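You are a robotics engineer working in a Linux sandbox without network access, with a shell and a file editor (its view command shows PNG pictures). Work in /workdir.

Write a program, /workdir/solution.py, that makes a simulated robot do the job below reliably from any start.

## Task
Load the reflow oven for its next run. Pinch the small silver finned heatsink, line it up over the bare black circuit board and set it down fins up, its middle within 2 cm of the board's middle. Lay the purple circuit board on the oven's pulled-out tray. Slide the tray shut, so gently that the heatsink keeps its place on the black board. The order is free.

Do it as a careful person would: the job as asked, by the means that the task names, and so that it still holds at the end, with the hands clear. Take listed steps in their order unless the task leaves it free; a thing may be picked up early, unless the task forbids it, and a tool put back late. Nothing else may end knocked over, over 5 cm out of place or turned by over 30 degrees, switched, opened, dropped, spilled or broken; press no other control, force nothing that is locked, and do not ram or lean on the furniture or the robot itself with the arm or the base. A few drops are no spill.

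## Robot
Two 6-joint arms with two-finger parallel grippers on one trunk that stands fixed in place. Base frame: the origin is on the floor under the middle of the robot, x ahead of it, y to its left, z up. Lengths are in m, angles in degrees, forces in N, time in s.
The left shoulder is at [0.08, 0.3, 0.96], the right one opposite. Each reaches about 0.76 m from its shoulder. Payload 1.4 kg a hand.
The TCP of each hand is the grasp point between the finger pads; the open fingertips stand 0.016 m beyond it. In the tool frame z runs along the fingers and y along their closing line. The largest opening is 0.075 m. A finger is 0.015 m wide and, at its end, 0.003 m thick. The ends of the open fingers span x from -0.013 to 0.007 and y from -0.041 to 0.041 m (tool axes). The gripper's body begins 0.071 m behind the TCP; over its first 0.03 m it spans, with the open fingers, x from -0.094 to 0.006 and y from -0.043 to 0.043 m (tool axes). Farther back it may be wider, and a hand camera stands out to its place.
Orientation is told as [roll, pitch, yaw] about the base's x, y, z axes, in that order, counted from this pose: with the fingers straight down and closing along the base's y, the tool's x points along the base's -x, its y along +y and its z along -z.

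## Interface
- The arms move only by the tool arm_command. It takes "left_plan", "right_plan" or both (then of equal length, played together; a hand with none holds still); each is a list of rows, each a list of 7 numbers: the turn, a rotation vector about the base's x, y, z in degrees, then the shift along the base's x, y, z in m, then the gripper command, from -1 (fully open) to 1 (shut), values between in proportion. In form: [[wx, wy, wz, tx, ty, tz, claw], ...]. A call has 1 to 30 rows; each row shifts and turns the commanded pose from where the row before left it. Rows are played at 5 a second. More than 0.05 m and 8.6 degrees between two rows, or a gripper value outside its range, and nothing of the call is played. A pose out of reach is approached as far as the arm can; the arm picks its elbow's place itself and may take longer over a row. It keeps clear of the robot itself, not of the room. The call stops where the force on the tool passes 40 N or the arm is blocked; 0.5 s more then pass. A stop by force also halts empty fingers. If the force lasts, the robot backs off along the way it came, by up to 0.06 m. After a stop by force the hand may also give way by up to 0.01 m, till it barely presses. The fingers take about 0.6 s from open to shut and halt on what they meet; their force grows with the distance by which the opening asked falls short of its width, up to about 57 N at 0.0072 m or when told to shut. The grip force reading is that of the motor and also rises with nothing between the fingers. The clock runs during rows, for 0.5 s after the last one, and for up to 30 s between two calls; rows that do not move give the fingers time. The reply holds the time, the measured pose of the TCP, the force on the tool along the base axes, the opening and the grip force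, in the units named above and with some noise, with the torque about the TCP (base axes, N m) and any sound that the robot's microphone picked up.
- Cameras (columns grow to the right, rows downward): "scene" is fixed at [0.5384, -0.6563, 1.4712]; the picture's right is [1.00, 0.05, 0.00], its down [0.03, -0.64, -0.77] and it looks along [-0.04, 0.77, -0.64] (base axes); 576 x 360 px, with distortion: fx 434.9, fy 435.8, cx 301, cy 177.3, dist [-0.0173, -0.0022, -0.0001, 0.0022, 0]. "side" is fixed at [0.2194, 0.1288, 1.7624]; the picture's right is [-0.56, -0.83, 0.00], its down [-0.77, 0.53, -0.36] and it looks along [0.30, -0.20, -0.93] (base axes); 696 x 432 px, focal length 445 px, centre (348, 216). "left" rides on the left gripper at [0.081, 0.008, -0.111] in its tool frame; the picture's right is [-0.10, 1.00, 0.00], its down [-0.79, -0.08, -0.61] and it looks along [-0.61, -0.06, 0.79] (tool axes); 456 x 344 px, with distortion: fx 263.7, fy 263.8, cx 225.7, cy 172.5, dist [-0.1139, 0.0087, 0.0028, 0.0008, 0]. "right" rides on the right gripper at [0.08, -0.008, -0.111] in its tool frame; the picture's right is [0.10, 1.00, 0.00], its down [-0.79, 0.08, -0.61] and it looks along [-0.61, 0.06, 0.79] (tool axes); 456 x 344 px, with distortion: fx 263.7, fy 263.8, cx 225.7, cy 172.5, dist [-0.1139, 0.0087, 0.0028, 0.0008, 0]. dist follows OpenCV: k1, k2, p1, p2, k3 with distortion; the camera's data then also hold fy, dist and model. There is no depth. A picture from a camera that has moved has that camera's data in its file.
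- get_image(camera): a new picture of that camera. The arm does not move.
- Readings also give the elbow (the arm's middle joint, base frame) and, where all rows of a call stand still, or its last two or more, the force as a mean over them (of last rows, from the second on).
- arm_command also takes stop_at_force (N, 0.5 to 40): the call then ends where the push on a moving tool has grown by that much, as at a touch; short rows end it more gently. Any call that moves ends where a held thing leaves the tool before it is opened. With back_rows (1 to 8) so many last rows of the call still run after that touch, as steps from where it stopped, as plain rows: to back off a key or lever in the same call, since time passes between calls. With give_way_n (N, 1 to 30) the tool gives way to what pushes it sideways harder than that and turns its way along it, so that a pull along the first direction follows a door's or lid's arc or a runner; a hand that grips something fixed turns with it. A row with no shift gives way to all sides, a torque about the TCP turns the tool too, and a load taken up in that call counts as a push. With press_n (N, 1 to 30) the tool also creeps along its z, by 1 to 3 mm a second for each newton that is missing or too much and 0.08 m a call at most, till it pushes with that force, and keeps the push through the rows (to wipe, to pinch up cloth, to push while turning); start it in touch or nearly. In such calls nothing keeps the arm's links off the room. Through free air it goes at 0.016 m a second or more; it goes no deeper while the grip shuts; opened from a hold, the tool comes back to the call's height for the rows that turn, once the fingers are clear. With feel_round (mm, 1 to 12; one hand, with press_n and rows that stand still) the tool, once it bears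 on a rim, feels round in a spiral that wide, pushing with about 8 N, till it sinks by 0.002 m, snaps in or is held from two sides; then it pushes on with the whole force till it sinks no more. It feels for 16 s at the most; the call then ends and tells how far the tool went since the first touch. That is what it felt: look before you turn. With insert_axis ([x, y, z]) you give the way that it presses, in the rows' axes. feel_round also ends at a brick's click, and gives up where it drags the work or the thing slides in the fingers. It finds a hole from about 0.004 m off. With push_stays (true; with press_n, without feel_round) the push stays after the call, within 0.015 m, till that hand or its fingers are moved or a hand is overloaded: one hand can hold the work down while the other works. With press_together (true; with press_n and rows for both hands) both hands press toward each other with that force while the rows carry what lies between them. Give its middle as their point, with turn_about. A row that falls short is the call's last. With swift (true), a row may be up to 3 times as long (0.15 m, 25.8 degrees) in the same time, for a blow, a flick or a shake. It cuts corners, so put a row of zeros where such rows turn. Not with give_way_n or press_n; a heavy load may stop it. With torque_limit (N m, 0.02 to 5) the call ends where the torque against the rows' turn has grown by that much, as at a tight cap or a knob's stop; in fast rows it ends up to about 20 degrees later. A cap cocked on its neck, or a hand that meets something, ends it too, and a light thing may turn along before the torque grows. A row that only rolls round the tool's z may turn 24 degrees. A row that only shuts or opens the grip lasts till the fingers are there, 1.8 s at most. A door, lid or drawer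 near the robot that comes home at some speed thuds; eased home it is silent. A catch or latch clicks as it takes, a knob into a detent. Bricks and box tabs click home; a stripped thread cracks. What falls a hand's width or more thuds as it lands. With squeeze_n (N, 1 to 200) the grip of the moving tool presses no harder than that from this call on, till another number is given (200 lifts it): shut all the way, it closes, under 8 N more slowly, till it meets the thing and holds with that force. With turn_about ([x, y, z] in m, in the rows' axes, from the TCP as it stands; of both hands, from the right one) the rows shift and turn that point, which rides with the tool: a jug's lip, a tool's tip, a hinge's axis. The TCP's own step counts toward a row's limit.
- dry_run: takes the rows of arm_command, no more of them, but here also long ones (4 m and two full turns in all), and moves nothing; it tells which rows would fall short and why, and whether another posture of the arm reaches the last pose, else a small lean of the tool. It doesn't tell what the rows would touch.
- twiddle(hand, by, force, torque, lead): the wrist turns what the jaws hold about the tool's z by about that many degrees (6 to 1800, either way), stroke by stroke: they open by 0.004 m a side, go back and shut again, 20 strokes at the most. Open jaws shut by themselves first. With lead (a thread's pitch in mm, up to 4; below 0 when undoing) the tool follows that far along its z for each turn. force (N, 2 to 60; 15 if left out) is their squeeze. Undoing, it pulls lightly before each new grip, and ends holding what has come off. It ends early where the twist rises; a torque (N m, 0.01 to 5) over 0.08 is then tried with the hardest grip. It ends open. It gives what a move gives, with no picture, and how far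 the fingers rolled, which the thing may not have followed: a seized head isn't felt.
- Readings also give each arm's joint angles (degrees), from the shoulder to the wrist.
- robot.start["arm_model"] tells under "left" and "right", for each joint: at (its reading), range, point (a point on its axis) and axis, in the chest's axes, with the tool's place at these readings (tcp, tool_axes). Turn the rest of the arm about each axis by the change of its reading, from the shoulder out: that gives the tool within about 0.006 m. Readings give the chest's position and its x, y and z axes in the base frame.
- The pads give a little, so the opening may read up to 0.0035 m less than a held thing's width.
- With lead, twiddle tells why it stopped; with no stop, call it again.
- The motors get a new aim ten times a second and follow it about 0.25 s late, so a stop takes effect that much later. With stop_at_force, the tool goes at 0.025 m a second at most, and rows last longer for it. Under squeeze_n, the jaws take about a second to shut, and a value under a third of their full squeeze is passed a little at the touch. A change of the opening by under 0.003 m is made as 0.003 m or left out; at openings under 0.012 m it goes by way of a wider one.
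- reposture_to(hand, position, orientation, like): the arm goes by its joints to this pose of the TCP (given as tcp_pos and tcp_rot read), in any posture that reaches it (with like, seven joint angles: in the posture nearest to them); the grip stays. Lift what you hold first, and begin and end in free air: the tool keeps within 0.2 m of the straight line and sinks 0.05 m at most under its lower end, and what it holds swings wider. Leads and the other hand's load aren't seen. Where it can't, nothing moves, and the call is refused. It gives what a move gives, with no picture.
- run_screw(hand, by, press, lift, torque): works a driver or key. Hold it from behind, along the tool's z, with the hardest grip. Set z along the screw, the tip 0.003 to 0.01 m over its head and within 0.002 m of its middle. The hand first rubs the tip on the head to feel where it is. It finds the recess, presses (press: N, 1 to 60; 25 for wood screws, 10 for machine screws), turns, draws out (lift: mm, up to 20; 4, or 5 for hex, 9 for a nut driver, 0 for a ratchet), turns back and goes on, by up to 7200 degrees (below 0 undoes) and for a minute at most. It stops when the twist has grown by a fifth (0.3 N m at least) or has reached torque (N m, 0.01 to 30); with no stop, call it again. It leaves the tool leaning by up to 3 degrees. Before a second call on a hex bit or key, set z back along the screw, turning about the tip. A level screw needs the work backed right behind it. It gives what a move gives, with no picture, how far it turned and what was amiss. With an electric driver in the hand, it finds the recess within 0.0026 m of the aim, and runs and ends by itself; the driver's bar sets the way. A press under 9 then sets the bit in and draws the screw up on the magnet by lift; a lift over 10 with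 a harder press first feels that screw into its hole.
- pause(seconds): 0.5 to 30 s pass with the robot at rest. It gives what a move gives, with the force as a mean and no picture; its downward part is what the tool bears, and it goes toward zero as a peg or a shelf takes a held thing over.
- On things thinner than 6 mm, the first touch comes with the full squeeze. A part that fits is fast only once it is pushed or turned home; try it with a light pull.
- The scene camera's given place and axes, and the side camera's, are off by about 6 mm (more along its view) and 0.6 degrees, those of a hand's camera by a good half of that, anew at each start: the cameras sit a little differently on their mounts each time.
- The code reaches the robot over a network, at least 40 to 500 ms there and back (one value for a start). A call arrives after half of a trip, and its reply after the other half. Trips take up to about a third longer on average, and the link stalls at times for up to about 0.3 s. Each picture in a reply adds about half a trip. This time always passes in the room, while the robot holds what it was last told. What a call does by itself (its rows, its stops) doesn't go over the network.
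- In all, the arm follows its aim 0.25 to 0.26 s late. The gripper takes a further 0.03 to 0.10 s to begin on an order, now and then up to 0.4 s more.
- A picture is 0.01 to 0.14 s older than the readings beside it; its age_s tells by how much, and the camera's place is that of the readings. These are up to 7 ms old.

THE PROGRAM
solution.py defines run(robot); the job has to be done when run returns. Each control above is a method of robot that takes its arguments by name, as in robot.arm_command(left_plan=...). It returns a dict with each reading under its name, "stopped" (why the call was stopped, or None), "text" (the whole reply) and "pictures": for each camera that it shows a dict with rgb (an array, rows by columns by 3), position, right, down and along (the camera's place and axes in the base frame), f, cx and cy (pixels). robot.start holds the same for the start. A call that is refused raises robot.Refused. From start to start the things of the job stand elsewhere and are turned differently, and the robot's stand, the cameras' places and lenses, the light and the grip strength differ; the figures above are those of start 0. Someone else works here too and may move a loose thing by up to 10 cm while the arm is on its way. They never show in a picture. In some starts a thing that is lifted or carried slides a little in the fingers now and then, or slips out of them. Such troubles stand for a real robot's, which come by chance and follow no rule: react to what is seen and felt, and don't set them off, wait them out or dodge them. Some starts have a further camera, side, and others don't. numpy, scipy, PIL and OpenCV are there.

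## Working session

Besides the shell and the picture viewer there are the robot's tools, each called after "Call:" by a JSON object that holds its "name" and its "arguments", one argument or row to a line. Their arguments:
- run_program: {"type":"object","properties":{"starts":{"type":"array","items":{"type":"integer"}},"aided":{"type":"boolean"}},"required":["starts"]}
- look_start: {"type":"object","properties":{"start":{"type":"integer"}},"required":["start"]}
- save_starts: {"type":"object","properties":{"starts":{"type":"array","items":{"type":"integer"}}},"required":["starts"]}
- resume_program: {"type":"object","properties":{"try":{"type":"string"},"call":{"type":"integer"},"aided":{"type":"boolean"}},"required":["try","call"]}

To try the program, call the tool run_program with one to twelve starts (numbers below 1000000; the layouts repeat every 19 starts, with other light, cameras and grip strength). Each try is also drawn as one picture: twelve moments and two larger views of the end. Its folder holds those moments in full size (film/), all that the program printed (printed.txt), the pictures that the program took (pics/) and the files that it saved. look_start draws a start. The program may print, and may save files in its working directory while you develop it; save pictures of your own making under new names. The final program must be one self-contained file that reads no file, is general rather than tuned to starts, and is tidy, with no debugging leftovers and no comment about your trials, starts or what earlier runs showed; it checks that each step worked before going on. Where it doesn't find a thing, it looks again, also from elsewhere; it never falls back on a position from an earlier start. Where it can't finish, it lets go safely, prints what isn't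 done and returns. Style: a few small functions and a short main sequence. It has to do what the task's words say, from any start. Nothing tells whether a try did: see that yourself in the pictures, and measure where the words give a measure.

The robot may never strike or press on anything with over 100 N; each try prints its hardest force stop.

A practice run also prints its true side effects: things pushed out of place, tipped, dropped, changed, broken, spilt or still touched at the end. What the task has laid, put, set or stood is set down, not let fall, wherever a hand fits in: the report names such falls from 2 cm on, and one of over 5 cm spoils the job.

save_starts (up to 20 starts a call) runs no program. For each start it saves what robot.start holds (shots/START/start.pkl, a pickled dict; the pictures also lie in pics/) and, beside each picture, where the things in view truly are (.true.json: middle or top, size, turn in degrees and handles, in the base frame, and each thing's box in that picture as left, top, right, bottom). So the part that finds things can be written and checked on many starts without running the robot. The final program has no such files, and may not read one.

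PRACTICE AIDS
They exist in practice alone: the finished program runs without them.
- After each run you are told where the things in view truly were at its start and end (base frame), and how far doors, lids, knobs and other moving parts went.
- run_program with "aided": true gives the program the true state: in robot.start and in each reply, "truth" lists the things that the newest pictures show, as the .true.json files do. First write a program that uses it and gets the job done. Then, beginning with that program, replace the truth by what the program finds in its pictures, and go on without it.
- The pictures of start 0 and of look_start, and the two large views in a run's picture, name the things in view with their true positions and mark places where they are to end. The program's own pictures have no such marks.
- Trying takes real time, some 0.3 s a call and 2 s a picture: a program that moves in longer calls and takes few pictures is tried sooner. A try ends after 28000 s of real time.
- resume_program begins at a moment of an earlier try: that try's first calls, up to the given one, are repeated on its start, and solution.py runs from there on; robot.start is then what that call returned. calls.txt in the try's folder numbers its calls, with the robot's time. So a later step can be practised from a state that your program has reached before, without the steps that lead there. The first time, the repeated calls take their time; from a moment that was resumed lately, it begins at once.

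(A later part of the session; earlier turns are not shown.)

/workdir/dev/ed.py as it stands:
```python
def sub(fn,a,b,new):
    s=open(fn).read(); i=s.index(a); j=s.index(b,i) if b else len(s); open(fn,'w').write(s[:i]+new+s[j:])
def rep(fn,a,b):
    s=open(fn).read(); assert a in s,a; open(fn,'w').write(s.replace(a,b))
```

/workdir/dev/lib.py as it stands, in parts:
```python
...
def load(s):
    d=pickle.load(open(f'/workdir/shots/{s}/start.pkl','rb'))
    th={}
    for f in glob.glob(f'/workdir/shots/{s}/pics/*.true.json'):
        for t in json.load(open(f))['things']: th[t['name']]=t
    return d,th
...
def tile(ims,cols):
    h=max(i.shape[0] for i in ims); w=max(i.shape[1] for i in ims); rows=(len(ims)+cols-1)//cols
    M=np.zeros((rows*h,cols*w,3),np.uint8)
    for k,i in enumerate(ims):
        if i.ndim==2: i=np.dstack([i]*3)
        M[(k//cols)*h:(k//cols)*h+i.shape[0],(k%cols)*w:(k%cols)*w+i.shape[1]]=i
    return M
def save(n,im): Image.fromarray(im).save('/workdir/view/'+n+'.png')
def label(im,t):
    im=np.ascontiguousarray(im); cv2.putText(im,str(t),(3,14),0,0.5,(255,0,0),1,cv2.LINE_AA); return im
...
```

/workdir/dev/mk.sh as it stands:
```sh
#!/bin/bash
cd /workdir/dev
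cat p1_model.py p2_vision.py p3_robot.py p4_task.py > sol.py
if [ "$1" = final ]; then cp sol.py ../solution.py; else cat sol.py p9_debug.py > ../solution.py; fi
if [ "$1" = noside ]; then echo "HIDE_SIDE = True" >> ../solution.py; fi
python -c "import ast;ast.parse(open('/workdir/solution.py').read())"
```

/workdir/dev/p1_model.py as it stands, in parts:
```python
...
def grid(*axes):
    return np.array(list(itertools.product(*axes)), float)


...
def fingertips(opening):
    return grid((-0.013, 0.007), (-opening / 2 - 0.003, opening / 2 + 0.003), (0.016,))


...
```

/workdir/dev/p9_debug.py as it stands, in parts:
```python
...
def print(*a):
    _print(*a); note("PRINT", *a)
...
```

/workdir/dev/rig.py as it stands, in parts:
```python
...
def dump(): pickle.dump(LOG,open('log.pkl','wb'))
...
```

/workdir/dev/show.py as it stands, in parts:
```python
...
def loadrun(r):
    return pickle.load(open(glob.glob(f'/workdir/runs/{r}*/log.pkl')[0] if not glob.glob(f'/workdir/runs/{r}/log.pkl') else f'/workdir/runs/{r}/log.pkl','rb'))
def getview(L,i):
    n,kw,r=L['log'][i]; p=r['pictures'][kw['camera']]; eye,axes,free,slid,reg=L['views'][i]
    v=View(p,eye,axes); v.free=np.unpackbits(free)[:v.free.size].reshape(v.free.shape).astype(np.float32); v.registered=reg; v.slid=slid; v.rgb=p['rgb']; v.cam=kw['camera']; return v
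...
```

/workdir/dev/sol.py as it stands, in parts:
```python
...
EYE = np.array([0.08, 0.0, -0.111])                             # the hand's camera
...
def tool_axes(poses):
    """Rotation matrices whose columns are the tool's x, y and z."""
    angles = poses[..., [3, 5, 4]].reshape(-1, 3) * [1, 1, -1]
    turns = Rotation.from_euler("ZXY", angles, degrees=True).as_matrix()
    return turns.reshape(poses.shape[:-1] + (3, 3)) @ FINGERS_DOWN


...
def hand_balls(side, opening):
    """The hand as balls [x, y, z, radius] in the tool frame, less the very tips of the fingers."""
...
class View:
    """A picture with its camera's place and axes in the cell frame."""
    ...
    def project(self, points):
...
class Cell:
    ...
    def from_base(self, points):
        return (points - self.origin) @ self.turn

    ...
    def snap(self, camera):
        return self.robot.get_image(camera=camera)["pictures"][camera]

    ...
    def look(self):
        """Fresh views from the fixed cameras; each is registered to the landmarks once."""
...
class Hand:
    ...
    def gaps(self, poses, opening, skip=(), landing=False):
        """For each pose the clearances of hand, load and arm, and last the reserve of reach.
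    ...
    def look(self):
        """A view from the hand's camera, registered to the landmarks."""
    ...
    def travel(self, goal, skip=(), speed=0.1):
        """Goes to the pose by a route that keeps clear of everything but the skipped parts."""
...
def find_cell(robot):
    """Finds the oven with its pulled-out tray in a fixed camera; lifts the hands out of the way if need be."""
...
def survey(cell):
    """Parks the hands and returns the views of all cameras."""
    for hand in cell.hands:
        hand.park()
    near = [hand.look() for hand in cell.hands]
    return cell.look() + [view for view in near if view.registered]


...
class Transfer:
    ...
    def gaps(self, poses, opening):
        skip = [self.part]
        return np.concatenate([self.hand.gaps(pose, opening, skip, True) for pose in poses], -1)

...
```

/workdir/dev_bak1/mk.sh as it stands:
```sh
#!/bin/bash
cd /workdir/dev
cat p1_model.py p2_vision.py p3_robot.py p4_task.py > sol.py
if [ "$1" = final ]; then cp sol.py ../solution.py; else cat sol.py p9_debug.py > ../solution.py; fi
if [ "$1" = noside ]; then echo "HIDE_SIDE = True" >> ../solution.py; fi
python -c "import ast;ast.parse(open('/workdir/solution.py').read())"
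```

View /workdir/view/a.png

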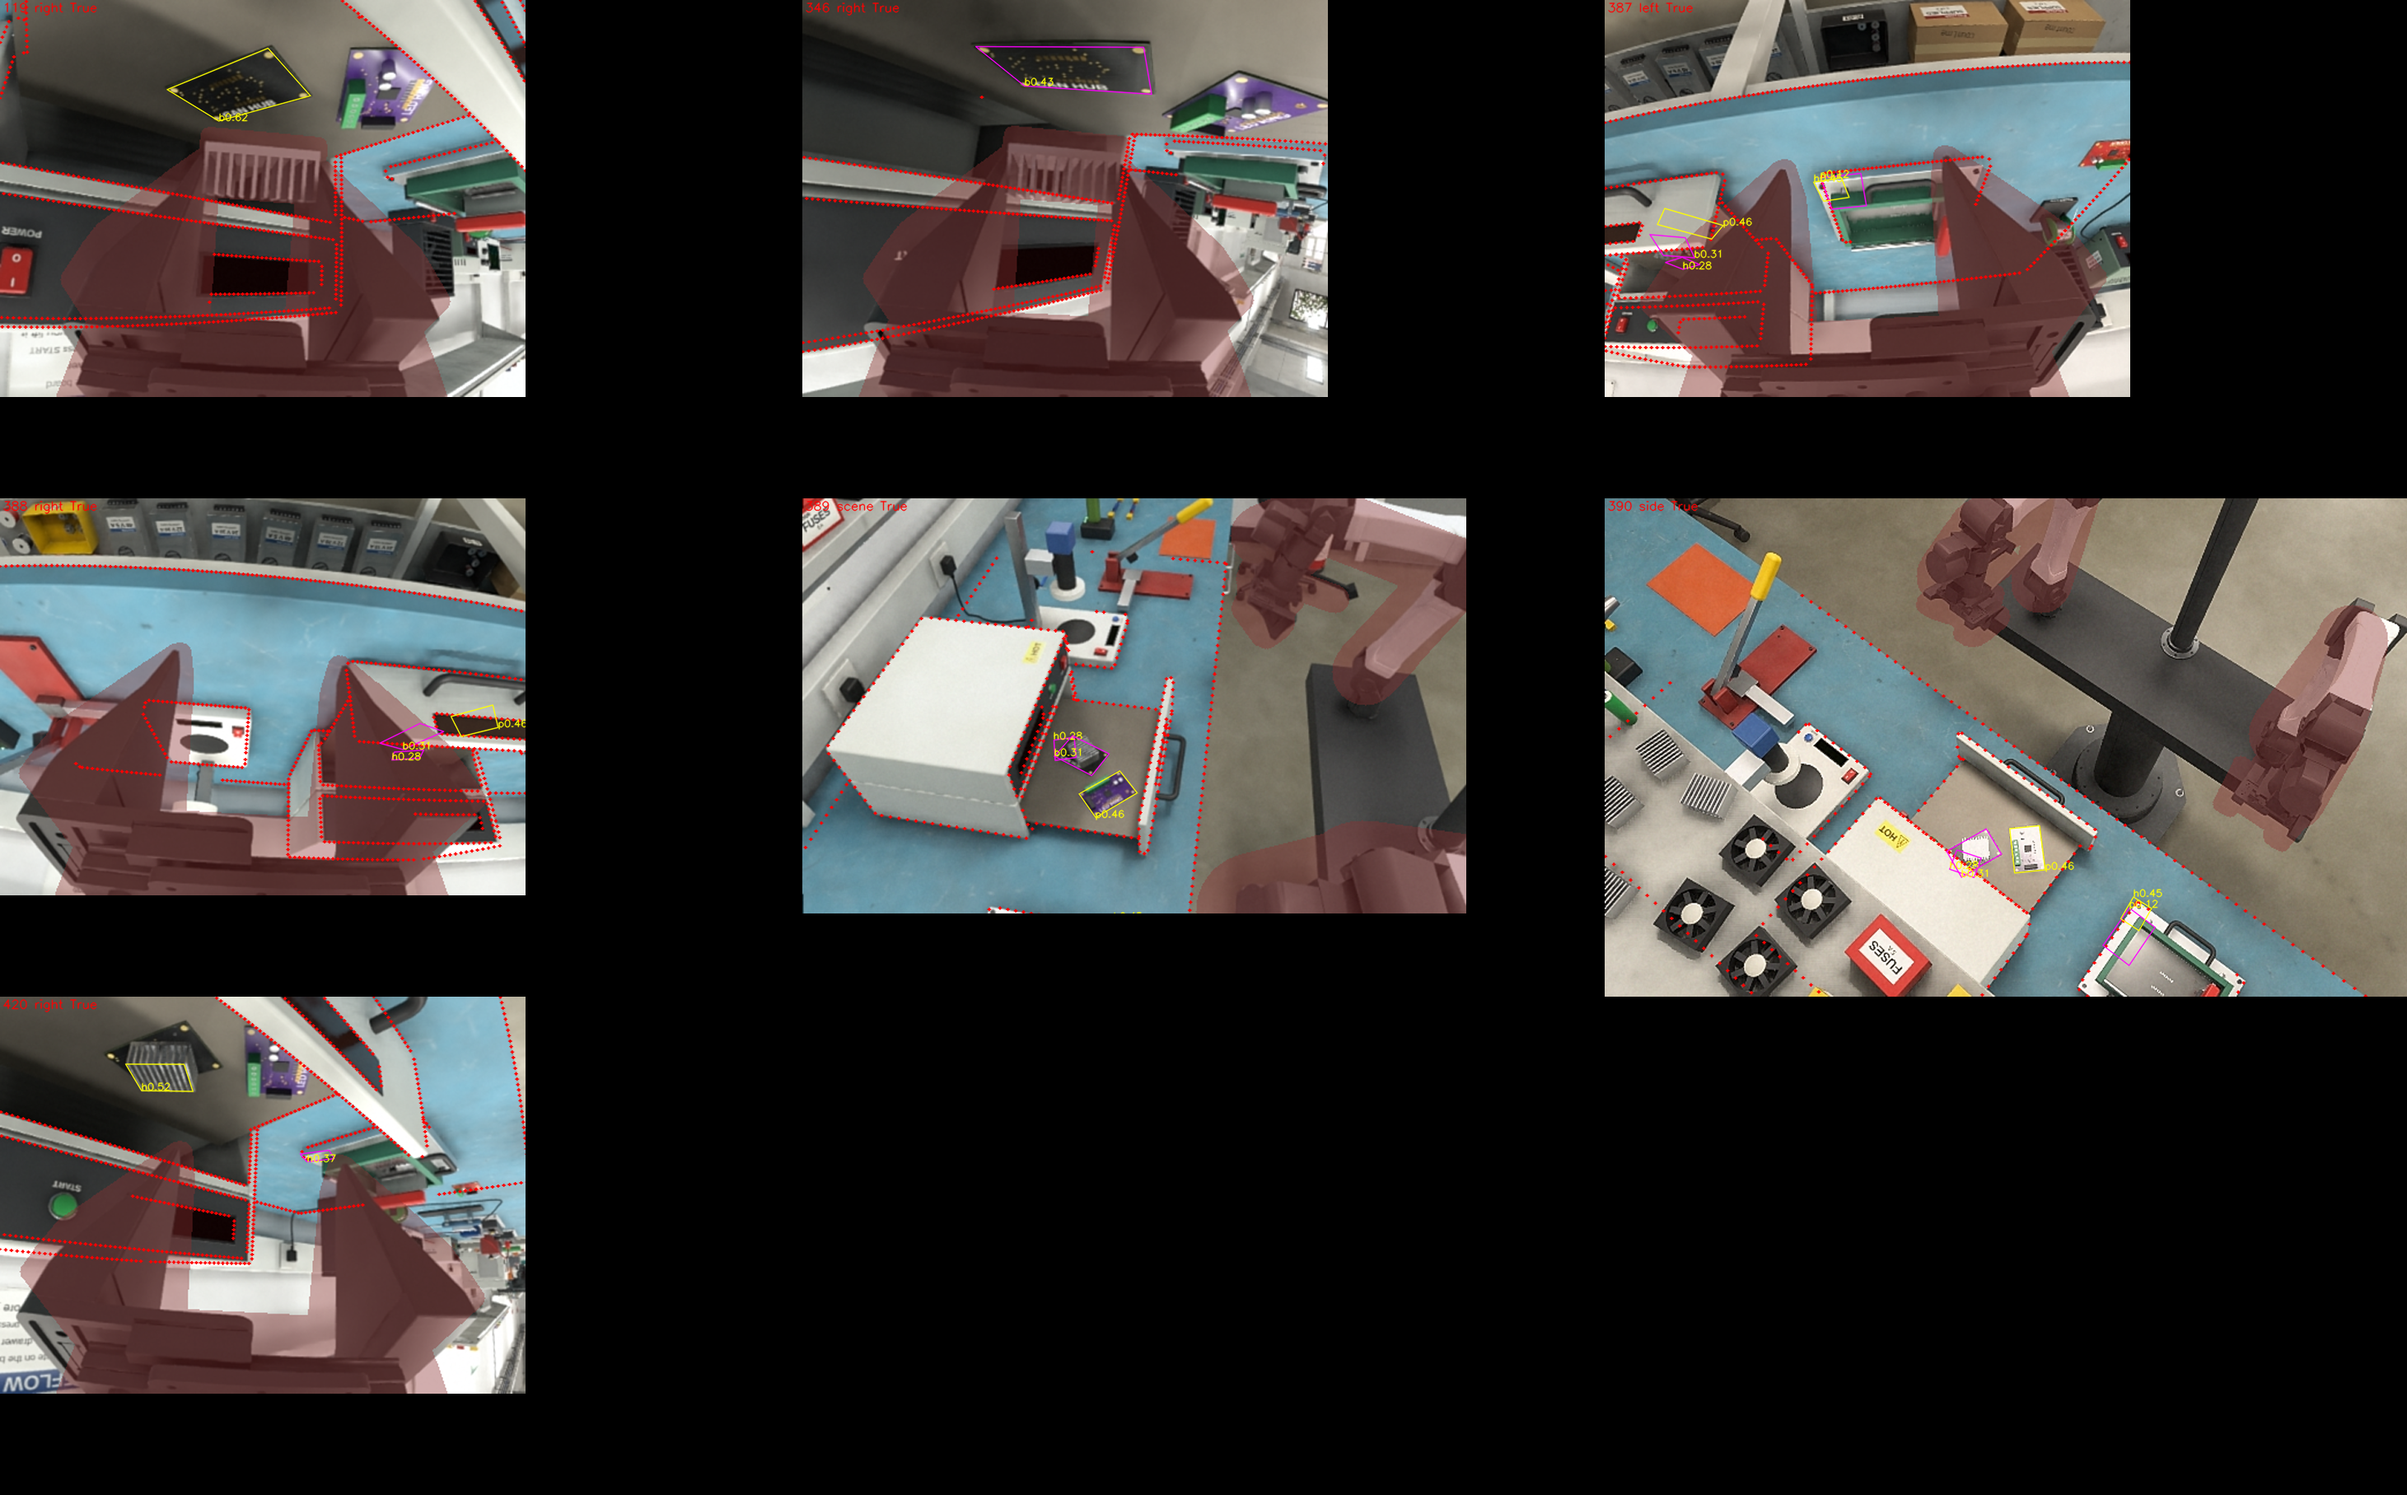

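```bash
cd /workdir/dev; cp sol.py sol008.py; cat > replay.py <<'E'
import lib, sys, pickle, glob, importlib, numpy as np
np.set_printoptions(suppress=True,linewidth=200,precision=3)
class Stop(BaseException): pass
class Fake:
    class Refused(Exception): pass
    def __init__(s,L,hook): s.log=L['log']; s.i=1; s.start=s.log[0][2]; s.hook=hook
    def __getattr__(s,n):
        def call(**kw):
            s.hook(s.i)       # state after call number s.i
            m,k,r=s.log[s.i]; assert m==n,(s.i,m,n); s.i+=1; return r
        return call
def replay(run,mod,hook):
    S=importlib.import_module(mod); L=pickle.load(open(f'/workdir/runs/{run}/log.pkl','rb')); C=[]
    f=S.find_cell
    def g(r): C.append(f(r)); return C[0]
    S.find_cell=g
    try: S.run(Fake(L,lambda i: hook(S,C[0] if C else None,i,L)))
    except Stop: pass
def nearest(S,cell,hand,skip=()):
    g=hand.gaps(hand.pose,hand.opening,skip)[:-1]; balls=S.hand_balls(hand.side,hand.opening)
    out=[]
    for k in np.argsort(g)[:3]:
        if k<len(balls): out.append(f'{g[k]*1000:.0f} ball{np.round(balls[k]*1000).astype(int)}@{np.round((hand.tcp+hand.axes@balls[k,:3])*1000).astype(int)}')
        else: out.append(f'{g[k]*1000:.0f} #{k-len(g)}')
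    return ' | '.join(out)
if __name__=='__main__':
    run,mod,h=sys.argv[1:4]; R=[tuple(map(int,a.split('-'))) for a in sys.argv[4:]]
    def hook(S,cell,i,L):
        if any(a<=i<=b for a,b in R):
            hand=cell.hands[h=='r']; skip=[p for p in cell.parts if len(hand.load) and p is not cell.black]
            print(i,np.round(hand.pose*[1000,1000,1000,1,1,1]).astype(int),np.round(L['log'][i-1][2].get(hand.name+'_contact_force',[0,0,0])).astype(int),nearest(S,cell,hand,skip))
        if i>R[-1][1]: raise Stop
    replay(run,mod,hook)
E
python replay.py 008_start5 sol008 r 120-137 222-233 334-360
```

```text
120 [-19 -29 977  32  40   1] [0 0 0] 34 ball[  86   -8 -119   14]@[-135 -111 1013] | 46 ball[-88 -52 -42   0]@[  44  -53 1065] | 47 ball[  74   -8 -120    7]@[-128 -107 1022]
121 [-11 -25 978  35  43  -1] [0 0 0] 26 ball[  86   -8 -119   14]@[-124 -114 1008] | 41 ball[  74   -8 -120    7]@[-117 -109 1017] | 43 ball[-65 -46 -27   0]@[  39  -44 1043]
122 [ -4 -21 976  41  46  -1] [0 2 0] 15 ball[  86   -8 -119   14]@[-109 -121  998] | 31 ball[  74   -8 -120    7]@[-103 -116 1007] | 37 ball[-65 -46 -27   0]@[  45  -37 1042]
123 [  4 -25 980  42  47  -3] [-1  0  1] 16 ball[  86   -8 -119   14]@[ -99 -128  999] | 32 ball[-65 -46 -27   0]@[  51  -40 1048] | 33 ball[  74   -8 -120    7]@[ -94 -123 1008]
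124 [ 11 -28 983  44  48  -3] [-7 -2 -2] 18 ball[  86   -8 -119   14]@[ -90 -134  999] | 29 ball[-65 -46 -27   0]@[  56  -42 1052] | 33 ball[-40 -40 -12   0]@[  49  -43 1024]
125 [ 16 -27 969  44  50  -4] [4 1 2] 7 ball[  86   -8 -119   14]@[ -85 -133  980] | 22 ball[-65 -46 -27   0]@[  60  -41 1039] | 24 ball[  74   -8 -120    7]@[ -80 -128  990]
126 [ 15 -26 965  44  50  -4] [11  4  1] 6 ball[  86   -8 -119   14]@[ -85 -133  977] | 22 ball[  74   -8 -120    7]@[ -80 -128  987] | 23 ball[-65 -46 -27   0]@[  59  -40 1036]
127 [ 15 -27 966  44  50  -4] [2 2 0] 5 ball[  86   -8 -119   14]@[ -85 -135  978] | 22 ball[  74   -8 -120    7]@[ -81 -129  987] | 23 ball[-65 -46 -27   0]@[  59  -42 1036]
128 [ 13 -27 969  44  49  -4] [ 0  0 -3] 5 ball[  86   -8 -119   14]@[ -88 -134  982] | 23 ball[  74   -8 -120    7]@[ -83 -128  991] | 25 ball[-65 -46 -27   0]@[  57  -42 1038]
129 [ 19 -26 971  44  52  -5] [7 2 2] 8 ball[  86   -8 -119   14]@[ -82 -132  977] | 22 ball[-65 -46 -27   0]@[  60  -42 1042] | 24 ball[  74   -8 -120    7]@[ -78 -127  987]
130 [ 18 -26 970  44  52  -5] [6 3 2] 7 ball[  86   -8 -119   14]@[ -83 -133  976] | 22 ball[  74   -8 -120    7]@[ -79 -128  986] | 23 ball[-65 -46 -27   0]@[  59  -42 1042]
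131 [ 18 -26 970  44  52  -5] [6 3 3] 6 ball[  86   -8 -119   14]@[ -83 -133  975] | 22 ball[  74   -8 -120    7]@[ -79 -127  985] | 23 ball[-65 -46 -27   0]@[  59  -42 1041]
132 [ 17 -26 970  44  52  -5] [2 2 2] 7 ball[  86   -8 -119   14]@[ -83 -133  975] | 22 ball[  74   -8 -120    7]@[ -79 -128  985] | 23 ball[-65 -46 -27   0]@[  59  -41 1041]
133 [ 18 -26 973  44  54  -5] [0 0 8] 6 ball[  86   -8 -119   14]@[ -83 -133  975] | 21 ball[  74   -8 -120    7]@[ -79 -128  985] | 26 ball[-65 -46 -27   0]@[  57  -42 1045]
134 [ 18 -26 972  44  54  -5] [-6 -1  9] 6 ball[  86   -8 -119   14]@[ -83 -133  974] | 21 ball[  74   -8 -120    7]@[ -79 -127  984] | 25 ball[-65 -46 -27   0]@[  57  -42 1044]
135 [ 18 -26 971  44  54  -5] [-6 -1 14] 6 ball[  86   -8 -119   14]@[ -83 -133  973] | 21 ball[  74   -8 -120    7]@[ -79 -127  984] | 25 ball[-65 -46 -27   0]@[  57  -42 1044]
Looking again: the right hand was held up on its way.
136 [ 13 -28 968  44  51  -4] [-9 -2 -2] 2 ball[  86   -8 -119   14]@[ -88 -134  976] | 18 ball[  74   -8 -120    7]@[ -84 -129  986] | 27 ball[-65 -46 -27   0]@[  55  -43 1039]
137 [  8 -43 966  44  49  -3] [-5 -1 -3] 1 ball[  86   -8 -119   14]@[ -92 -149  980] | 18 ball[  74   -8 -120    7]@[ -87 -144  989] | 29 ball[-65 -46 -27   0]@[  53  -57 1035]
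222 [ -5 -22 977  38  44  -1] [-4 -2 -1] 20 ball[  86   -8 -119   14]@[-114 -117 1003] | 36 ball[  74   -8 -120    7]@[-108 -112 1012] | 38 ball[-65 -46 -27   0]@[  44  -39 1042]
223 [  5 -24 971  41  46  -2] [-3 -1  0] 9 ball[  86   -8 -119   14]@[-100 -124  992] | 26 ball[  74   -8 -120    7]@[ -95 -119 1001] | 29 ball[-65 -46 -27   0]@[  53  -40 1039]
224 [ 14 -25 966  43  48  -4] [-11  -4  -2] 6 ball[  86   -8 -119   14]@[ -88 -130  982] | 22 ball[-65 -46 -27   0]@[  60  -39 1035] | 23 ball[  74   -8 -120    7]@[ -83 -125  992]
225 [ 17 -26 961  43  49  -4] [4 2 4] 5 ball[  86   -8 -119   14]@[ -84 -131  974] | 20 ball[  74   -8 -120    7]@[ -80 -126  984] | 21 ball[-65 -46 -27   0]@[  61  -40 1031]
226 [ 17 -25 965  44  51  -4] [3 4 4] 5 ball[  86   -8 -119   14]@[ -84 -131  974] | 20 ball[  74   -8 -120    7]@[ -80 -126  984] | 23 ball[-65 -46 -27   0]@[  59  -40 1036]
227 [ 17 -25 965  44  51  -5] [7 4 9] 5 ball[  86   -8 -119   14]@[ -84 -131  973] | 20 ball[  74   -8 -120    7]@[ -80 -126  983] | 23 ball[-65 -46 -27   0]@[  59  -41 1036]
228 [ 17 -25 965  43  51  -5] [0 2 8] 4 ball[  86   -8 -119   14]@[ -84 -131  972] | 19 ball[  74   -8 -120    7]@[ -80 -126  982] | 24 ball[-65 -46 -27   0]@[  58  -41 1036]
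229 [ 17 -25 964  44  52  -5] [ 4  4 13] 4 ball[  86   -8 -119   14]@[ -84 -132  971] | 19 ball[  74   -8 -120    7]@[ -80 -126  981] | 24 ball[-65 -46 -27   0]@[  58  -41 1036]
230 [ 23 -30 927  45  51  -4] [6 3 2] 12 ball[-88 -52 -42   0]@[  70  -46 1026] | 13 ball[  86   -8 -119   14]@[ -75 -139  935] | 15 #-6
231 [ 20 -28 937  45  52  -5] [ 9  2 -1] 10 ball[  86   -8 -119   14]@[ -79 -138  944] | 16 ball[-88 -52 -42   0]@[  66  -44 1036] | 21 ball[-65 -46 -27   0]@[  61  -43 1008]
Looking again: the right hand was held up on its way.
232 [ 21 -31 939  45  51  -4] [-12  -4  -3] 11 ball[  86   -8 -119   14]@[ -77 -140  948] | 13 ball[-88 -52 -42   0]@[  69  -46 1037] | 18 ball[-65 -46 -27   0]@[  64  -45 1010]
233 [ 21 -43 932  44  50  -4] [3 0 0] 10 ball[  86   -8 -119   14]@[ -79 -150  942] | 12 ball[-88 -52 -42   0]@[  70  -58 1030] | 18 ball[-65 -46 -27   0]@[  65  -58 1002]
334 [ 19 -33 967  43  51  -4] [6 2 1] 8 ball[  86   -8 -119   14]@[ -82 -139  977] | 20 ball[-65 -46 -27   0]@[  62  -48 1038] | 24 ball[  74   -8 -120    7]@[ -78 -133  987]
335 [ 18 -33 970  44  51  -4] [5 2 0] 8 ball[  86   -8 -119   14]@[ -83 -139  979] | 21 ball[-65 -46 -27   0]@[  61  -48 1040] | 24 ball[  74   -8 -120    7]@[ -79 -134  989]
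336 [ 17 -31 970  44  52  -5] [7 2 2] 6 ball[  86   -8 -119   14]@[ -84 -138  976] | 21 ball[  74   -8 -120    7]@[ -80 -133  986] | 24 ball[-65 -46 -27   0]@[  58  -47 1042]
337 [ 17 -31 970  44  52  -5] [1 1 2] 6 ball[  86   -8 -119   14]@[ -84 -138  976] | 21 ball[  74   -8 -120    7]@[ -80 -133  986] | 24 ball[-65 -46 -27   0]@[  58  -47 1041]
338 [ 17 -30 970  44  52  -5] [-4 -1  0] 6 ball[  86   -8 -119   14]@[ -84 -137  975] | 21 ball[  74   -8 -120    7]@[ -80 -132  985] | 24 ball[-65 -46 -27   0]@[  58  -47 1041]
339 [ 17 -31 969  44  52  -5] [-4 -2  3] 6 ball[  86   -8 -119   14]@[ -84 -138  975] | 21 ball[  74   -8 -120    7]@[ -79 -133  985] | 24 ball[-65 -46 -27   0]@[  58  -47 1040]
340 [ 17 -30 967  44  52  -5] [-1 -1  9] 6 ball[  86   -8 -119   14]@[ -83 -137  973] | 20 ball[  74   -8 -120    7]@[ -79 -132  983] | 23 ball[-65 -46 -27   0]@[  59  -46 1039]
341 [ 25 -24 938  45  53  -5] [6 1 2] 13 ball[-88 -52 -42   0]@[  69  -42 1037] | 15 ball[  86   -8 -119   14]@[ -73 -134  940] | 17 ball[-65 -46 -27   0]@[  65  -40 1009]
342 [ 20 -26 935  45  52  -4] [ 0  2 -3] 10 ball[  86   -8 -119   14]@[ -78 -136  941] | 16 ball[-88 -52 -42   0]@[  66  -43 1034] | 20 ball[-65 -46 -27   0]@[  62  -42 1006]
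343 [ 20 -28 962  44  53  -5] [ 0  0 -3] 9 ball[  86   -8 -119   14]@[ -79 -136  965] | 21 ball[  74   -8 -120    7]@[ -76 -131  975] | 22 ball[-65 -46 -27   0]@[  60  -44 1034]
344 [ 21 -27 957  44  54  -6] [7 1 0] 10 ball[  86   -8 -119   14]@[ -78 -135  958] | 21 ball[  74   -8 -120    7]@[ -75 -130  968] | 22 ball[-65 -46 -27   0]@[  60  -43 1030]
345 [ 21 -25 953  45  55  -6] [4 1 0] 11 ball[  86   -8 -119   14]@[ -78 -134  952] | 22 ball[  74   -8 -120    7]@[ -74 -129  963] | 22 ball[-65 -46 -27   0]@[  60  -42 1026]
346 [ 21 -25 952  45  55  -5] [ 1  0 -1] 11 ball[  86   -8 -119   14]@[ -78 -134  951] | 21 ball[  74   -8 -120    7]@[ -74 -129  962] | 23 ball[-65 -46 -27   0]@[  59  -42 1025]
347 [ 18 -25 954  45  55  -6] [0 0 0] 9 ball[  86   -8 -119   14]@[ -80 -135  953] | 19 ball[  74   -8 -120    7]@[ -76 -130  964] | 24 ball[  62   -8 -120    7]@[ -72 -124  973]
348 [ 19 -25 954  45  55  -6] [-5 -2 -1] 9 ball[  86   -8 -119   14]@[ -80 -135  953] | 19 ball[  74   -8 -120    7]@[ -76 -130  964] | 24 ball[  62   -8 -120    7]@[ -72 -124  973]
349 [ 19 -25 952  45  55  -5] [-3 -2 -2] 9 ball[  86   -8 -119   14]@[ -80 -134  952] | 20 ball[  74   -8 -120    7]@[ -76 -129  962] | 24 ball[  62   -8 -120    7]@[ -72 -124  972]
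350 [ 21 -21 928  45  54  -5] [0 0 2] 11 ball[  86   -8 -119   14]@[ -77 -130  929] | 15 #-6 | 17 #-12
351 [ 23 -21 922  45  54  -5] [-1 -1  0] 10 #-6 | 11 #-12 | 12 #-8
352 [ 25 -20 918  45  54  -5] [-5 -2  0] 6 #-6 | 7 #-12 | 8 #-8
353 [ 25 -20 915  45  54  -5] [-4 -3 -1] 2 #-6 | 3 #-12 | 4 #-8
354 [ 26 -20 912  45  54  -5] [ 0 -1  1] -1 #-6 | 1 #-12 | 1 #-8
355 [ 27 -19 909  44  55  -6] [2 1 2] -3 #-6 | -1 #-12 | -1 #-8
356 [ 28 -18 908  44  55  -6] [2 0 1] -3 #-6 | -2 #-12 | -1 #-8
357 [ 28 -18 908  44  55  -6] [-3  0  1] -4 #-6 | -2 #-12 | -1 #-8
358 [ 28 -18 908  44  55  -6] [-5 -2 -2] 3 #-5 | 7 ball[  86   -8 -119   14]@[ -72 -127  907] | 9 #-6
359 [ 27 -19 908  45  55  -6] [-6 -2 -1] 2 #-5 | 7 ball[-88 -62 -42   0]@[  75  -44 1010] | 7 ball[  86   -8 -119   14]@[ -72 -127  907]
360 [ 26 -19 912  45  54  -5] [-3  0 -1] 5 #-5 | 6 ball[-88 -62 -42   0]@[  76  -44 1013] | 12 ball[  86   -8 -119   14]@[ -73 -128  912]
```

```bash
cd /workdir/dev; cp ../solution.py ../solution_debug_keep.txt; cat sol.py > ../solution.py; cat >> ../solution.py <<'E'

import pickle
def run(robot):
    cell = find_cell(robot)
    survey(cell)
    hand = cell.hands[1]
    out = []
    for yaw, pitch in ((0, 10), (45, 10), (90, 10), (90, 45), (0, 45), (-45, 30)):
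        pose = np.r_[cell.from_base(np.array([0.50, -0.43, 1.20])), yaw, pitch, 0]
        pose[:3] -= tool_axes(pose) @ EYE - [0, 0, 0.07]
        try:
            hand.travel(pose)
        except Setback as s:
            print(s); continue
        v = hand.look()
        pic = cell.snap("scene")
        out.append((pic, cell.cameras["scene"], hand.tcp.copy(), hand.axes.copy(), v.registered, v.eye, v.axes))
    pickle.dump(out, open("cam.pkl", "wb"))
E
rm ../solution_debug_keep.txt
```

```text
(no output)
```

Call:
{"name": "run_program", "arguments": {
  "starts": [0],
  "aided": true
}}

```text
start 0: the program ran to its end; ended at 88 s after 34 calls; force stops 0; side effects: none; picture: runs/009_start0/film.png
truly, at the start (base frame, m): heatsink middle [0.617, -0.248, 0.861], turned 110.0 degrees; bare bus board middle [0.683, -0.096, 0.887], turned 153.0 degrees; lighting board middle [0.479, 0.145, 0.857], turned -171.0 degrees; reflow oven tray top [0.64, -0.05, 0.886], turned -90.0 degrees; reflow oven drawer middle [0.595, -0.05, 0.899], slid to 0.2 (shut 0.0, open 0.2); stencil printer lid middle [0.653, 0.37, 0.884], turned to -0.0 degrees (shut 0.0, open 100.0); stencil squeegee middle [0.669, 0.44, 0.913], slid to 0.0 (shut 0.0, open 0.14); inspection microscope  switch middle [0.715, -0.362, 0.885], turned to -7.0 degrees (shut -7.0, open 7.0); inspection microscope save button middle [0.705, -0.49, 0.883], slid to -0.0 (shut 0.0, open 0.003); reflow oven power switch middle [0.734, -0.17, 1.022], turned to -7.0 degrees (shut -7.0, open 7.0); reflow oven start button middle [0.736, -0.1, 1.022], slid to -0.0 (shut 0.0, open 0.003); inspection microscope middle [0.8, -0.43, 1.015], turned -90.0 degrees
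truly, at the end (base frame, m): heatsink middle [0.617, -0.248, 0.861], turned 110.0 degrees; bare bus board middle [0.683, -0.096, 0.887], turned 153.0 degrees; lighting board middle [0.479, 0.145, 0.857], turned -171.0 degrees; reflow oven tray top [0.64, -0.05, 0.886], turned -90.0 degrees; reflow oven drawer middle [0.595, -0.05, 0.899], slid to 0.2 (shut 0.0, open 0.2); crimper lever middle [0.603, -0.7, 1.033], turned to -38.0 degrees (shut -38.0, open 2.0); inspection microscope save button middle [0.705, -0.49, 0.883], slid to -0.0 (shut 0.0, open 0.003); inspection microscope  switch middle [0.715, -0.362, 0.885], turned to -7.0 degrees (shut -7.0, open 7.0); microscope head middle [0.812, -0.43, 1.072], slid to 0.0 (shut 0.0, open 0.03); stencil printer lid middle [0.653, 0.37, 0.884], turned to -0.0 degrees (shut 0.0, open 100.0); stencil squeegee middle [0.669, 0.44, 0.913], slid to 0.0 (shut 0.0, open 0.14); reflow oven power switch middle [0.734, -0.17, 1.022], turned to -7.0 degrees (shut -7.0, open 7.0); inspection microscope middle [0.8, -0.43, 1.015], turned -90.0 degrees
truly, parts that move: reflow oven drawer slides from 0 (shut) to 200 (open) mm: 200 at the start, 200 to 200 on the way, 200 at the end; stencil printer lid turns from 0 (shut) to 100 (open) degrees: -0 at the start, -0 to -0 on the way, -0 at the end; stencil squeegee slides from 0 (shut) to 140 (open) mm: 0 at the start, 0 to 0 on the way, 0 at the end; inspection microscope  switch turns from -7 (shut) to 7 (open) degrees: -7 at the start, -7 to -7 on the way, -7 at the end; inspection microscope save button slides from 0 (shut) to 3 (open) mm: -0 at the start, -0 to -0 on the way, -0 at the end; reflow oven power switch turns from -7 (shut) to 7 (open) degrees: -7 at the start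, -7 to -7 on the way, -7 at the end; reflow oven start button slides from 0 (shut) to 3 (open) mm: -0 at the start, -0 to -0 on the way, -0 at the end; crimper lever turns from -38 (shut) to 2 (open) degrees: -38 at the start, -38 to -38 on the way, -38 at the end
the right hand was held up on its way
the right hand was held up on its way
the right hand was held up on its way
the right hand was held up on its way
the right hand was held up on its way
the right hand was held up on its way
```

```bash
cd /workdir/dev; ./mk.sh; ls /workdir/runs/009_start0; cat /workdir/runs/009_start0/calls.txt | cut -c1-330 | sed -n 8,18p
```

```text
calls.txt
cam.pkl
film
film.png
pics
printed.txt
solution.py
8 11.0 s get_image
9 11.6 s get_image
10 12.0 s get_image
11 14.0 s arm_command
12 16.4 s arm_command
13 18.7 s arm_command
14 23.1 s arm_command
15 26.0 s arm_command
16 28.8 s arm_command
17 30.3 s arm_command
18 34.6 s arm_command
```

```bash
cd /workdir/dev; cat sol.py > ../solution.py; cat >> ../solution.py <<'E'

import pickle
def run(robot):
    cell = find_cell(robot)
    survey(cell)
    hand = cell.hands[1]
    out = []
    for yaw, pitch in ((0, 20), (45, 20), (90, 20), (90, 55), (45, 60), (0, 60), (-45, 40)):
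        pose = np.r_[cell.from_base(np.array([0.33, -0.42, 1.14])), yaw, pitch, 0]
        pose[:3] -= tool_axes(pose) @ EYE
        g = hand.gaps(pose, hand.opening)
        print(yaw, pitch, round(g[:-1].min(), 3), round(g[-1], 3))
        if g.min() < 0.005: continue
        try:
            hand.travel(pose)
        except Setback as s:
            print(s); continue
        v = hand.look()
        pic = cell.snap("scene")
        out.append((pic, cell.cameras["scene"], hand.tcp.copy(), hand.axes.copy(), v.registered, v.eye, v.axes))
    pickle.dump(out, open("cam.pkl", "wb"))
E
```

```text
(no output)
```

Call:
{"name": "run_program", "arguments": {
  "starts": [0],
  "aided": true
}}

```text
start 0: the program ran to its end; ended at 34 s after 25 calls; force stops 0; side effects: none; picture: runs/010_start0/film.png
truly, at the start (base frame, m): heatsink middle [0.617, -0.248, 0.861], turned 110.0 degrees; bare bus board middle [0.683, -0.096, 0.887], turned 153.0 degrees; lighting board middle [0.479, 0.145, 0.857], turned -171.0 degrees; reflow oven tray top [0.64, -0.05, 0.886], turned -90.0 degrees; reflow oven drawer middle [0.595, -0.05, 0.899], slid to 0.2 (shut 0.0, open 0.2); stencil printer lid middle [0.653, 0.37, 0.884], turned to -0.0 degrees (shut 0.0, open 100.0); stencil squeegee middle [0.669, 0.44, 0.913], slid to 0.0 (shut 0.0, open 0.14); inspection microscope  switch middle [0.715, -0.362, 0.885], turned to -7.0 degrees (shut -7.0, open 7.0); inspection microscope save button middle [0.705, -0.49, 0.883], slid to -0.0 (shut 0.0, open 0.003); reflow oven power switch middle [0.734, -0.17, 1.022], turned to -7.0 degrees (shut -7.0, open 7.0); reflow oven start button middle [0.736, -0.1, 1.022], slid to -0.0 (shut 0.0, open 0.003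); inspection microscope middle [0.8, -0.43, 1.015], turned -90.0 degrees
truly, at the end (base frame, m): heatsink middle [0.617, -0.248, 0.861], turned 110.0 degrees; bare bus board middle [0.683, -0.096, 0.887], turned 153.0 degrees; lighting board middle [0.479, 0.145, 0.857], turned -171.0 degrees; reflow oven tray top [0.64, -0.05, 0.886], turned -90.0 degrees; reflow oven drawer middle [0.595, -0.05, 0.899], slid to 0.2 (shut 0.0, open 0.2); crimper lever middle [0.603, -0.7, 1.033], turned to -38.0 degrees (shut -38.0, open 2.0); inspection microscope save button middle [0.705, -0.49, 0.883], slid to -0.0 (shut 0.0, open 0.003); inspection microscope  switch middle [0.715, -0.362, 0.885], turned to -7.0 degrees (shut -7.0, open 7.0); microscope head middle [0.812, -0.43, 1.072], slid to 0.0 (shut 0.0, open 0.03); stencil printer lid middle [0.653, 0.37, 0.884], turned to -0.0 degrees (shut 0.0, open 100.0); stencil squeegee middle [0.669, 0.44, 0.913], slid to 0.0 (shut 0.0, open 0.14)
truly, parts that move: reflow oven drawer slides from 0 (shut) to 200 (open) mm: 200 at the start, 200 to 200 on the way, 200 at the end; stencil printer lid turns from 0 (shut) to 100 (open) degrees: -0 at the start, -0 to -0 on the way, -0 at the end; stencil squeegee slides from 0 (shut) to 140 (open) mm: 0 at the start, 0 to 0 on the way, 0 at the end; inspection microscope  switch turns from -7 (shut) to 7 (open) degrees: -7 at the start, -7 to -7 on the way, -7 at the end; inspection microscope save button slides from 0 (shut) to 3 (open) mm: -0 at the start, -0 to -0 on the way, -0 at the end; reflow oven power switch turns from -7 (shut) to 7 (open) degrees: -7 at the start, -7 to -7 on the way, -7 at the end; reflow oven start button slides from 0 (shut) to 3 (open) mm: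 -0 at the start, -0 to -0 on the way, -0 at the end; microscope head slides from 0 (shut) to 30 (open) mm: 0 at the start, 0 to 0 on the way, 0 at the end
0 20 0.057 -0.002
45 20 0.057 -0.008
90 20 0.057 -0.024
90 55 0.057 -0.076
45 60 0.057 0.012
0 60 0.057 0.068
-45 40 0.057 0.038
```

```bash
cd /workdir/dev; ./mk.sh; cat > cam.py <<'E'
import lib, pickle
from sol import *
out=pickle.load(open('/workdir/runs/010_start0/cam.pkl','rb')); ims=[]
for pic,(eye,axes),tcp,ax,reg,he,hax in out:
    v=View(pic,eye,axes); c=v.project(he[None])[0]; S=9; R=36
    x0,y0=int(c[0])-R,int(c[1])-R
    im=cv2.copyMakeBorder(pic['rgb'],R,R,R,R,0)[y0+R:y0+3*R,x0+R:x0+3*R]
    im=(255*(im/255)**0.6).astype(np.uint8)
    im=cv2.resize(im,None,fx=S,fy=S,interpolation=cv2.INTER_CUBIC)
    def P(p): return tuple(np.round((v.project(np.array(p)[None])[0]-[x0,y0]+.5)*S).astype(int).tolist())
    for k,col in enumerate([(255,0,0),(0,255,0),(0,0,255)]): cv2.line(im,P(he),P(he+0.02*hax[:,k]),col,1)
    b=tcp+ax@[0.086,-0.008,-0.119]; cv2.circle(im,P(b),int(0.014*v.focal[0]/((b-eye)@axes[:,2])*S),(255,255,0),1)
    ims.append(im); print(reg,np.linalg.norm(he-eye),(he-tcp)@ax, (eye-he)@hax/np.linalg.norm(he-eye))
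lib.save('a',lib.tile(ims,3))
E
python cam.py
```

```text
True 0.44016977209955727 [ 0.08118224 -0.00776108 -0.11164027] [-0.72190192  0.69183493 -0.01490105]
True 0.45197668268279784 [ 0.08122119 -0.00810415 -0.11166392] [-0.56456782  0.59939618  0.56743933]
True 0.4535172033739807 [ 0.0813371  -0.00785097 -0.1119293 ] [-0.10794128  0.83005355  0.54713782]
```

View /workdir/view/a.png

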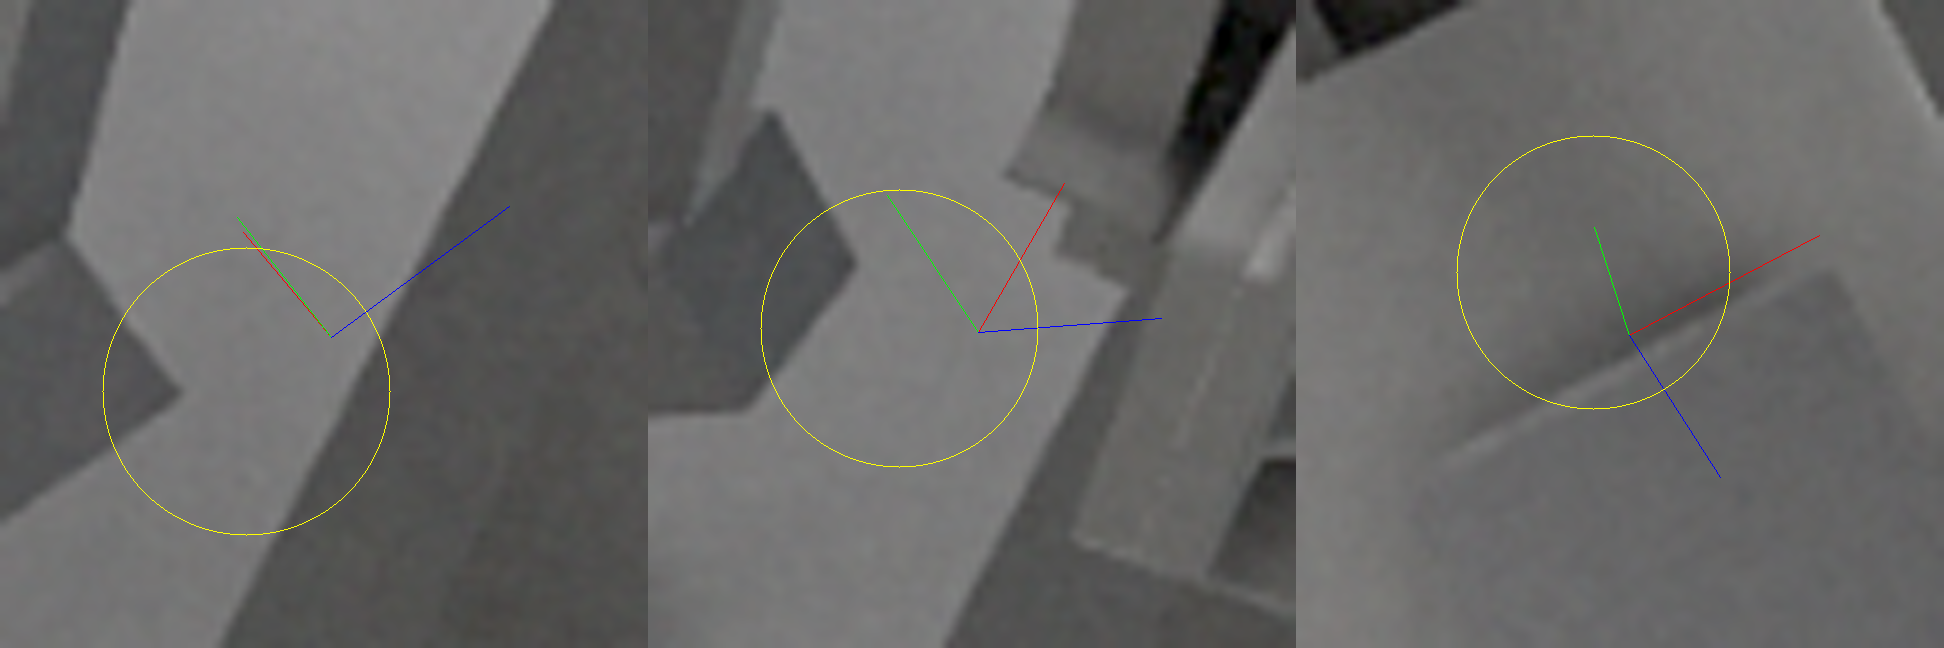

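```bash
cd /workdir/dev; sed -i 's/S=9; R=36/S=3; R=120/' cam.py; python - <<'E'
from ed import *
rep('cam.py',"    ims.append(im);","    for b in np.vstack([hand_balls(-1,.075)[:,:3],fingertips(.075)]): cv2.circle(im,P(tcp+ax@b),2,(255,0,255),-1)\n    ims.append(im);")
E
python cam.py
```

```text
True 0.44016977209955727 [ 0.08118224 -0.00776108 -0.11164027] [-0.72190192  0.69183493 -0.01490105]
True 0.45197668268279784 [ 0.08122119 -0.00810415 -0.11166392] [-0.56456782  0.59939618  0.56743933]
True 0.4535172033739807 [ 0.0813371  -0.00785097 -0.1119293 ] [-0.10794128  0.83005355  0.54713782]
```

View /workdir/view/a.png

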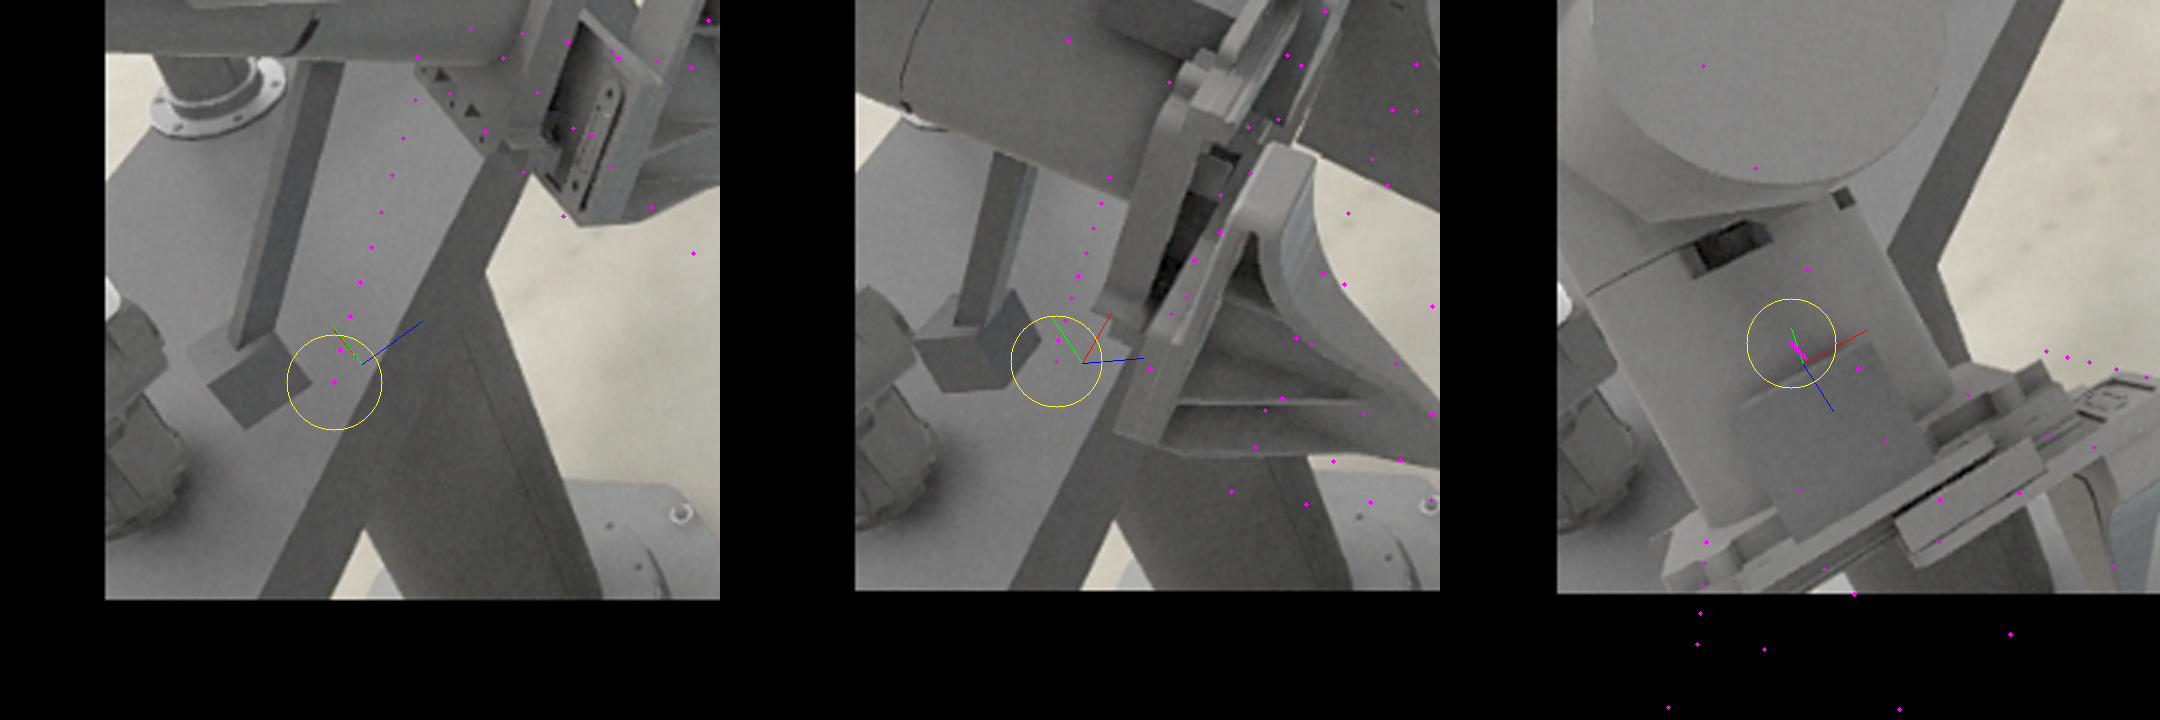

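```bash
cd /workdir/dev; cat > cam2.py <<'E'
import lib, pickle, glob, sys
from show import *
items=[]
for d in sorted(glob.glob('/workdir/runs/00[78]_*')):
    r=d.split('/')[-1]; L=loadrun(r); last={}
    for i,(n,kw,rep) in enumerate(L['log']):
        if n=='arm_command': last={k:v for k,v in last.items() if k+'_plan' not in kw}
        if n=='get_image' and i in L['views']:
            if kw['camera'] in('left','right'):
                if L['views'][i][4]: last[kw['camera']]=i
            else:
                for h,j in last.items():
                    e=L['views'][j][0]
                    if e[0]>-0.25 : items.append((r,i,j,h,kw['camera']))
print(len(items)); ims=[]
for r,i,j,h,c in items[:12]:
    L=loadrun(r); v=getview(L,i); he,hax=L['views'][j][:2]; cc=v.project(he[None])[0]; S=5; R=50
    x0,y0=int(cc[0])-R,int(cc[1])-R
    if not(-R<=x0<v.rgb.shape[1]-R and -R<=y0<v.rgb.shape[0]-R): continue
    im=cv2.copyMakeBorder(v.rgb,R,R,R,R,0)[y0+R:y0+3*R,x0+R:x0+3*R]
    im=cv2.resize((255*(im/255)**0.7).astype(np.uint8),None,fx=S,fy=S,interpolation=cv2.INTER_CUBIC)
    def P(p): return tuple(np.round((v.project(np.array(p)[None])[0]-[x0,y0]+.5)*S).astype(int).tolist())
    for k,col in enumerate([(255,0,0),(0,255,0),(0,0,255)]): cv2.line(im,P(he),P(he+0.02*hax[:,k]),col,1)
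    back=float(sys.argv[1]); a=float(sys.argv[2])
    C=grid((-a,a),(-a,a),(-back-a,-back+a))
    for p in C:
        for q in C:
            if (p!=q).sum()==1: cv2.line(im,P(he+hax@p),P(he+hax@q),(255,255,0),1)
    ims.append(lib.label(im,f'{r} {i} {h} {c}'))
lib.save('a',lib.tile(ims,4))
E
python cam2.py 0.022 0.012
```

```text
22
```

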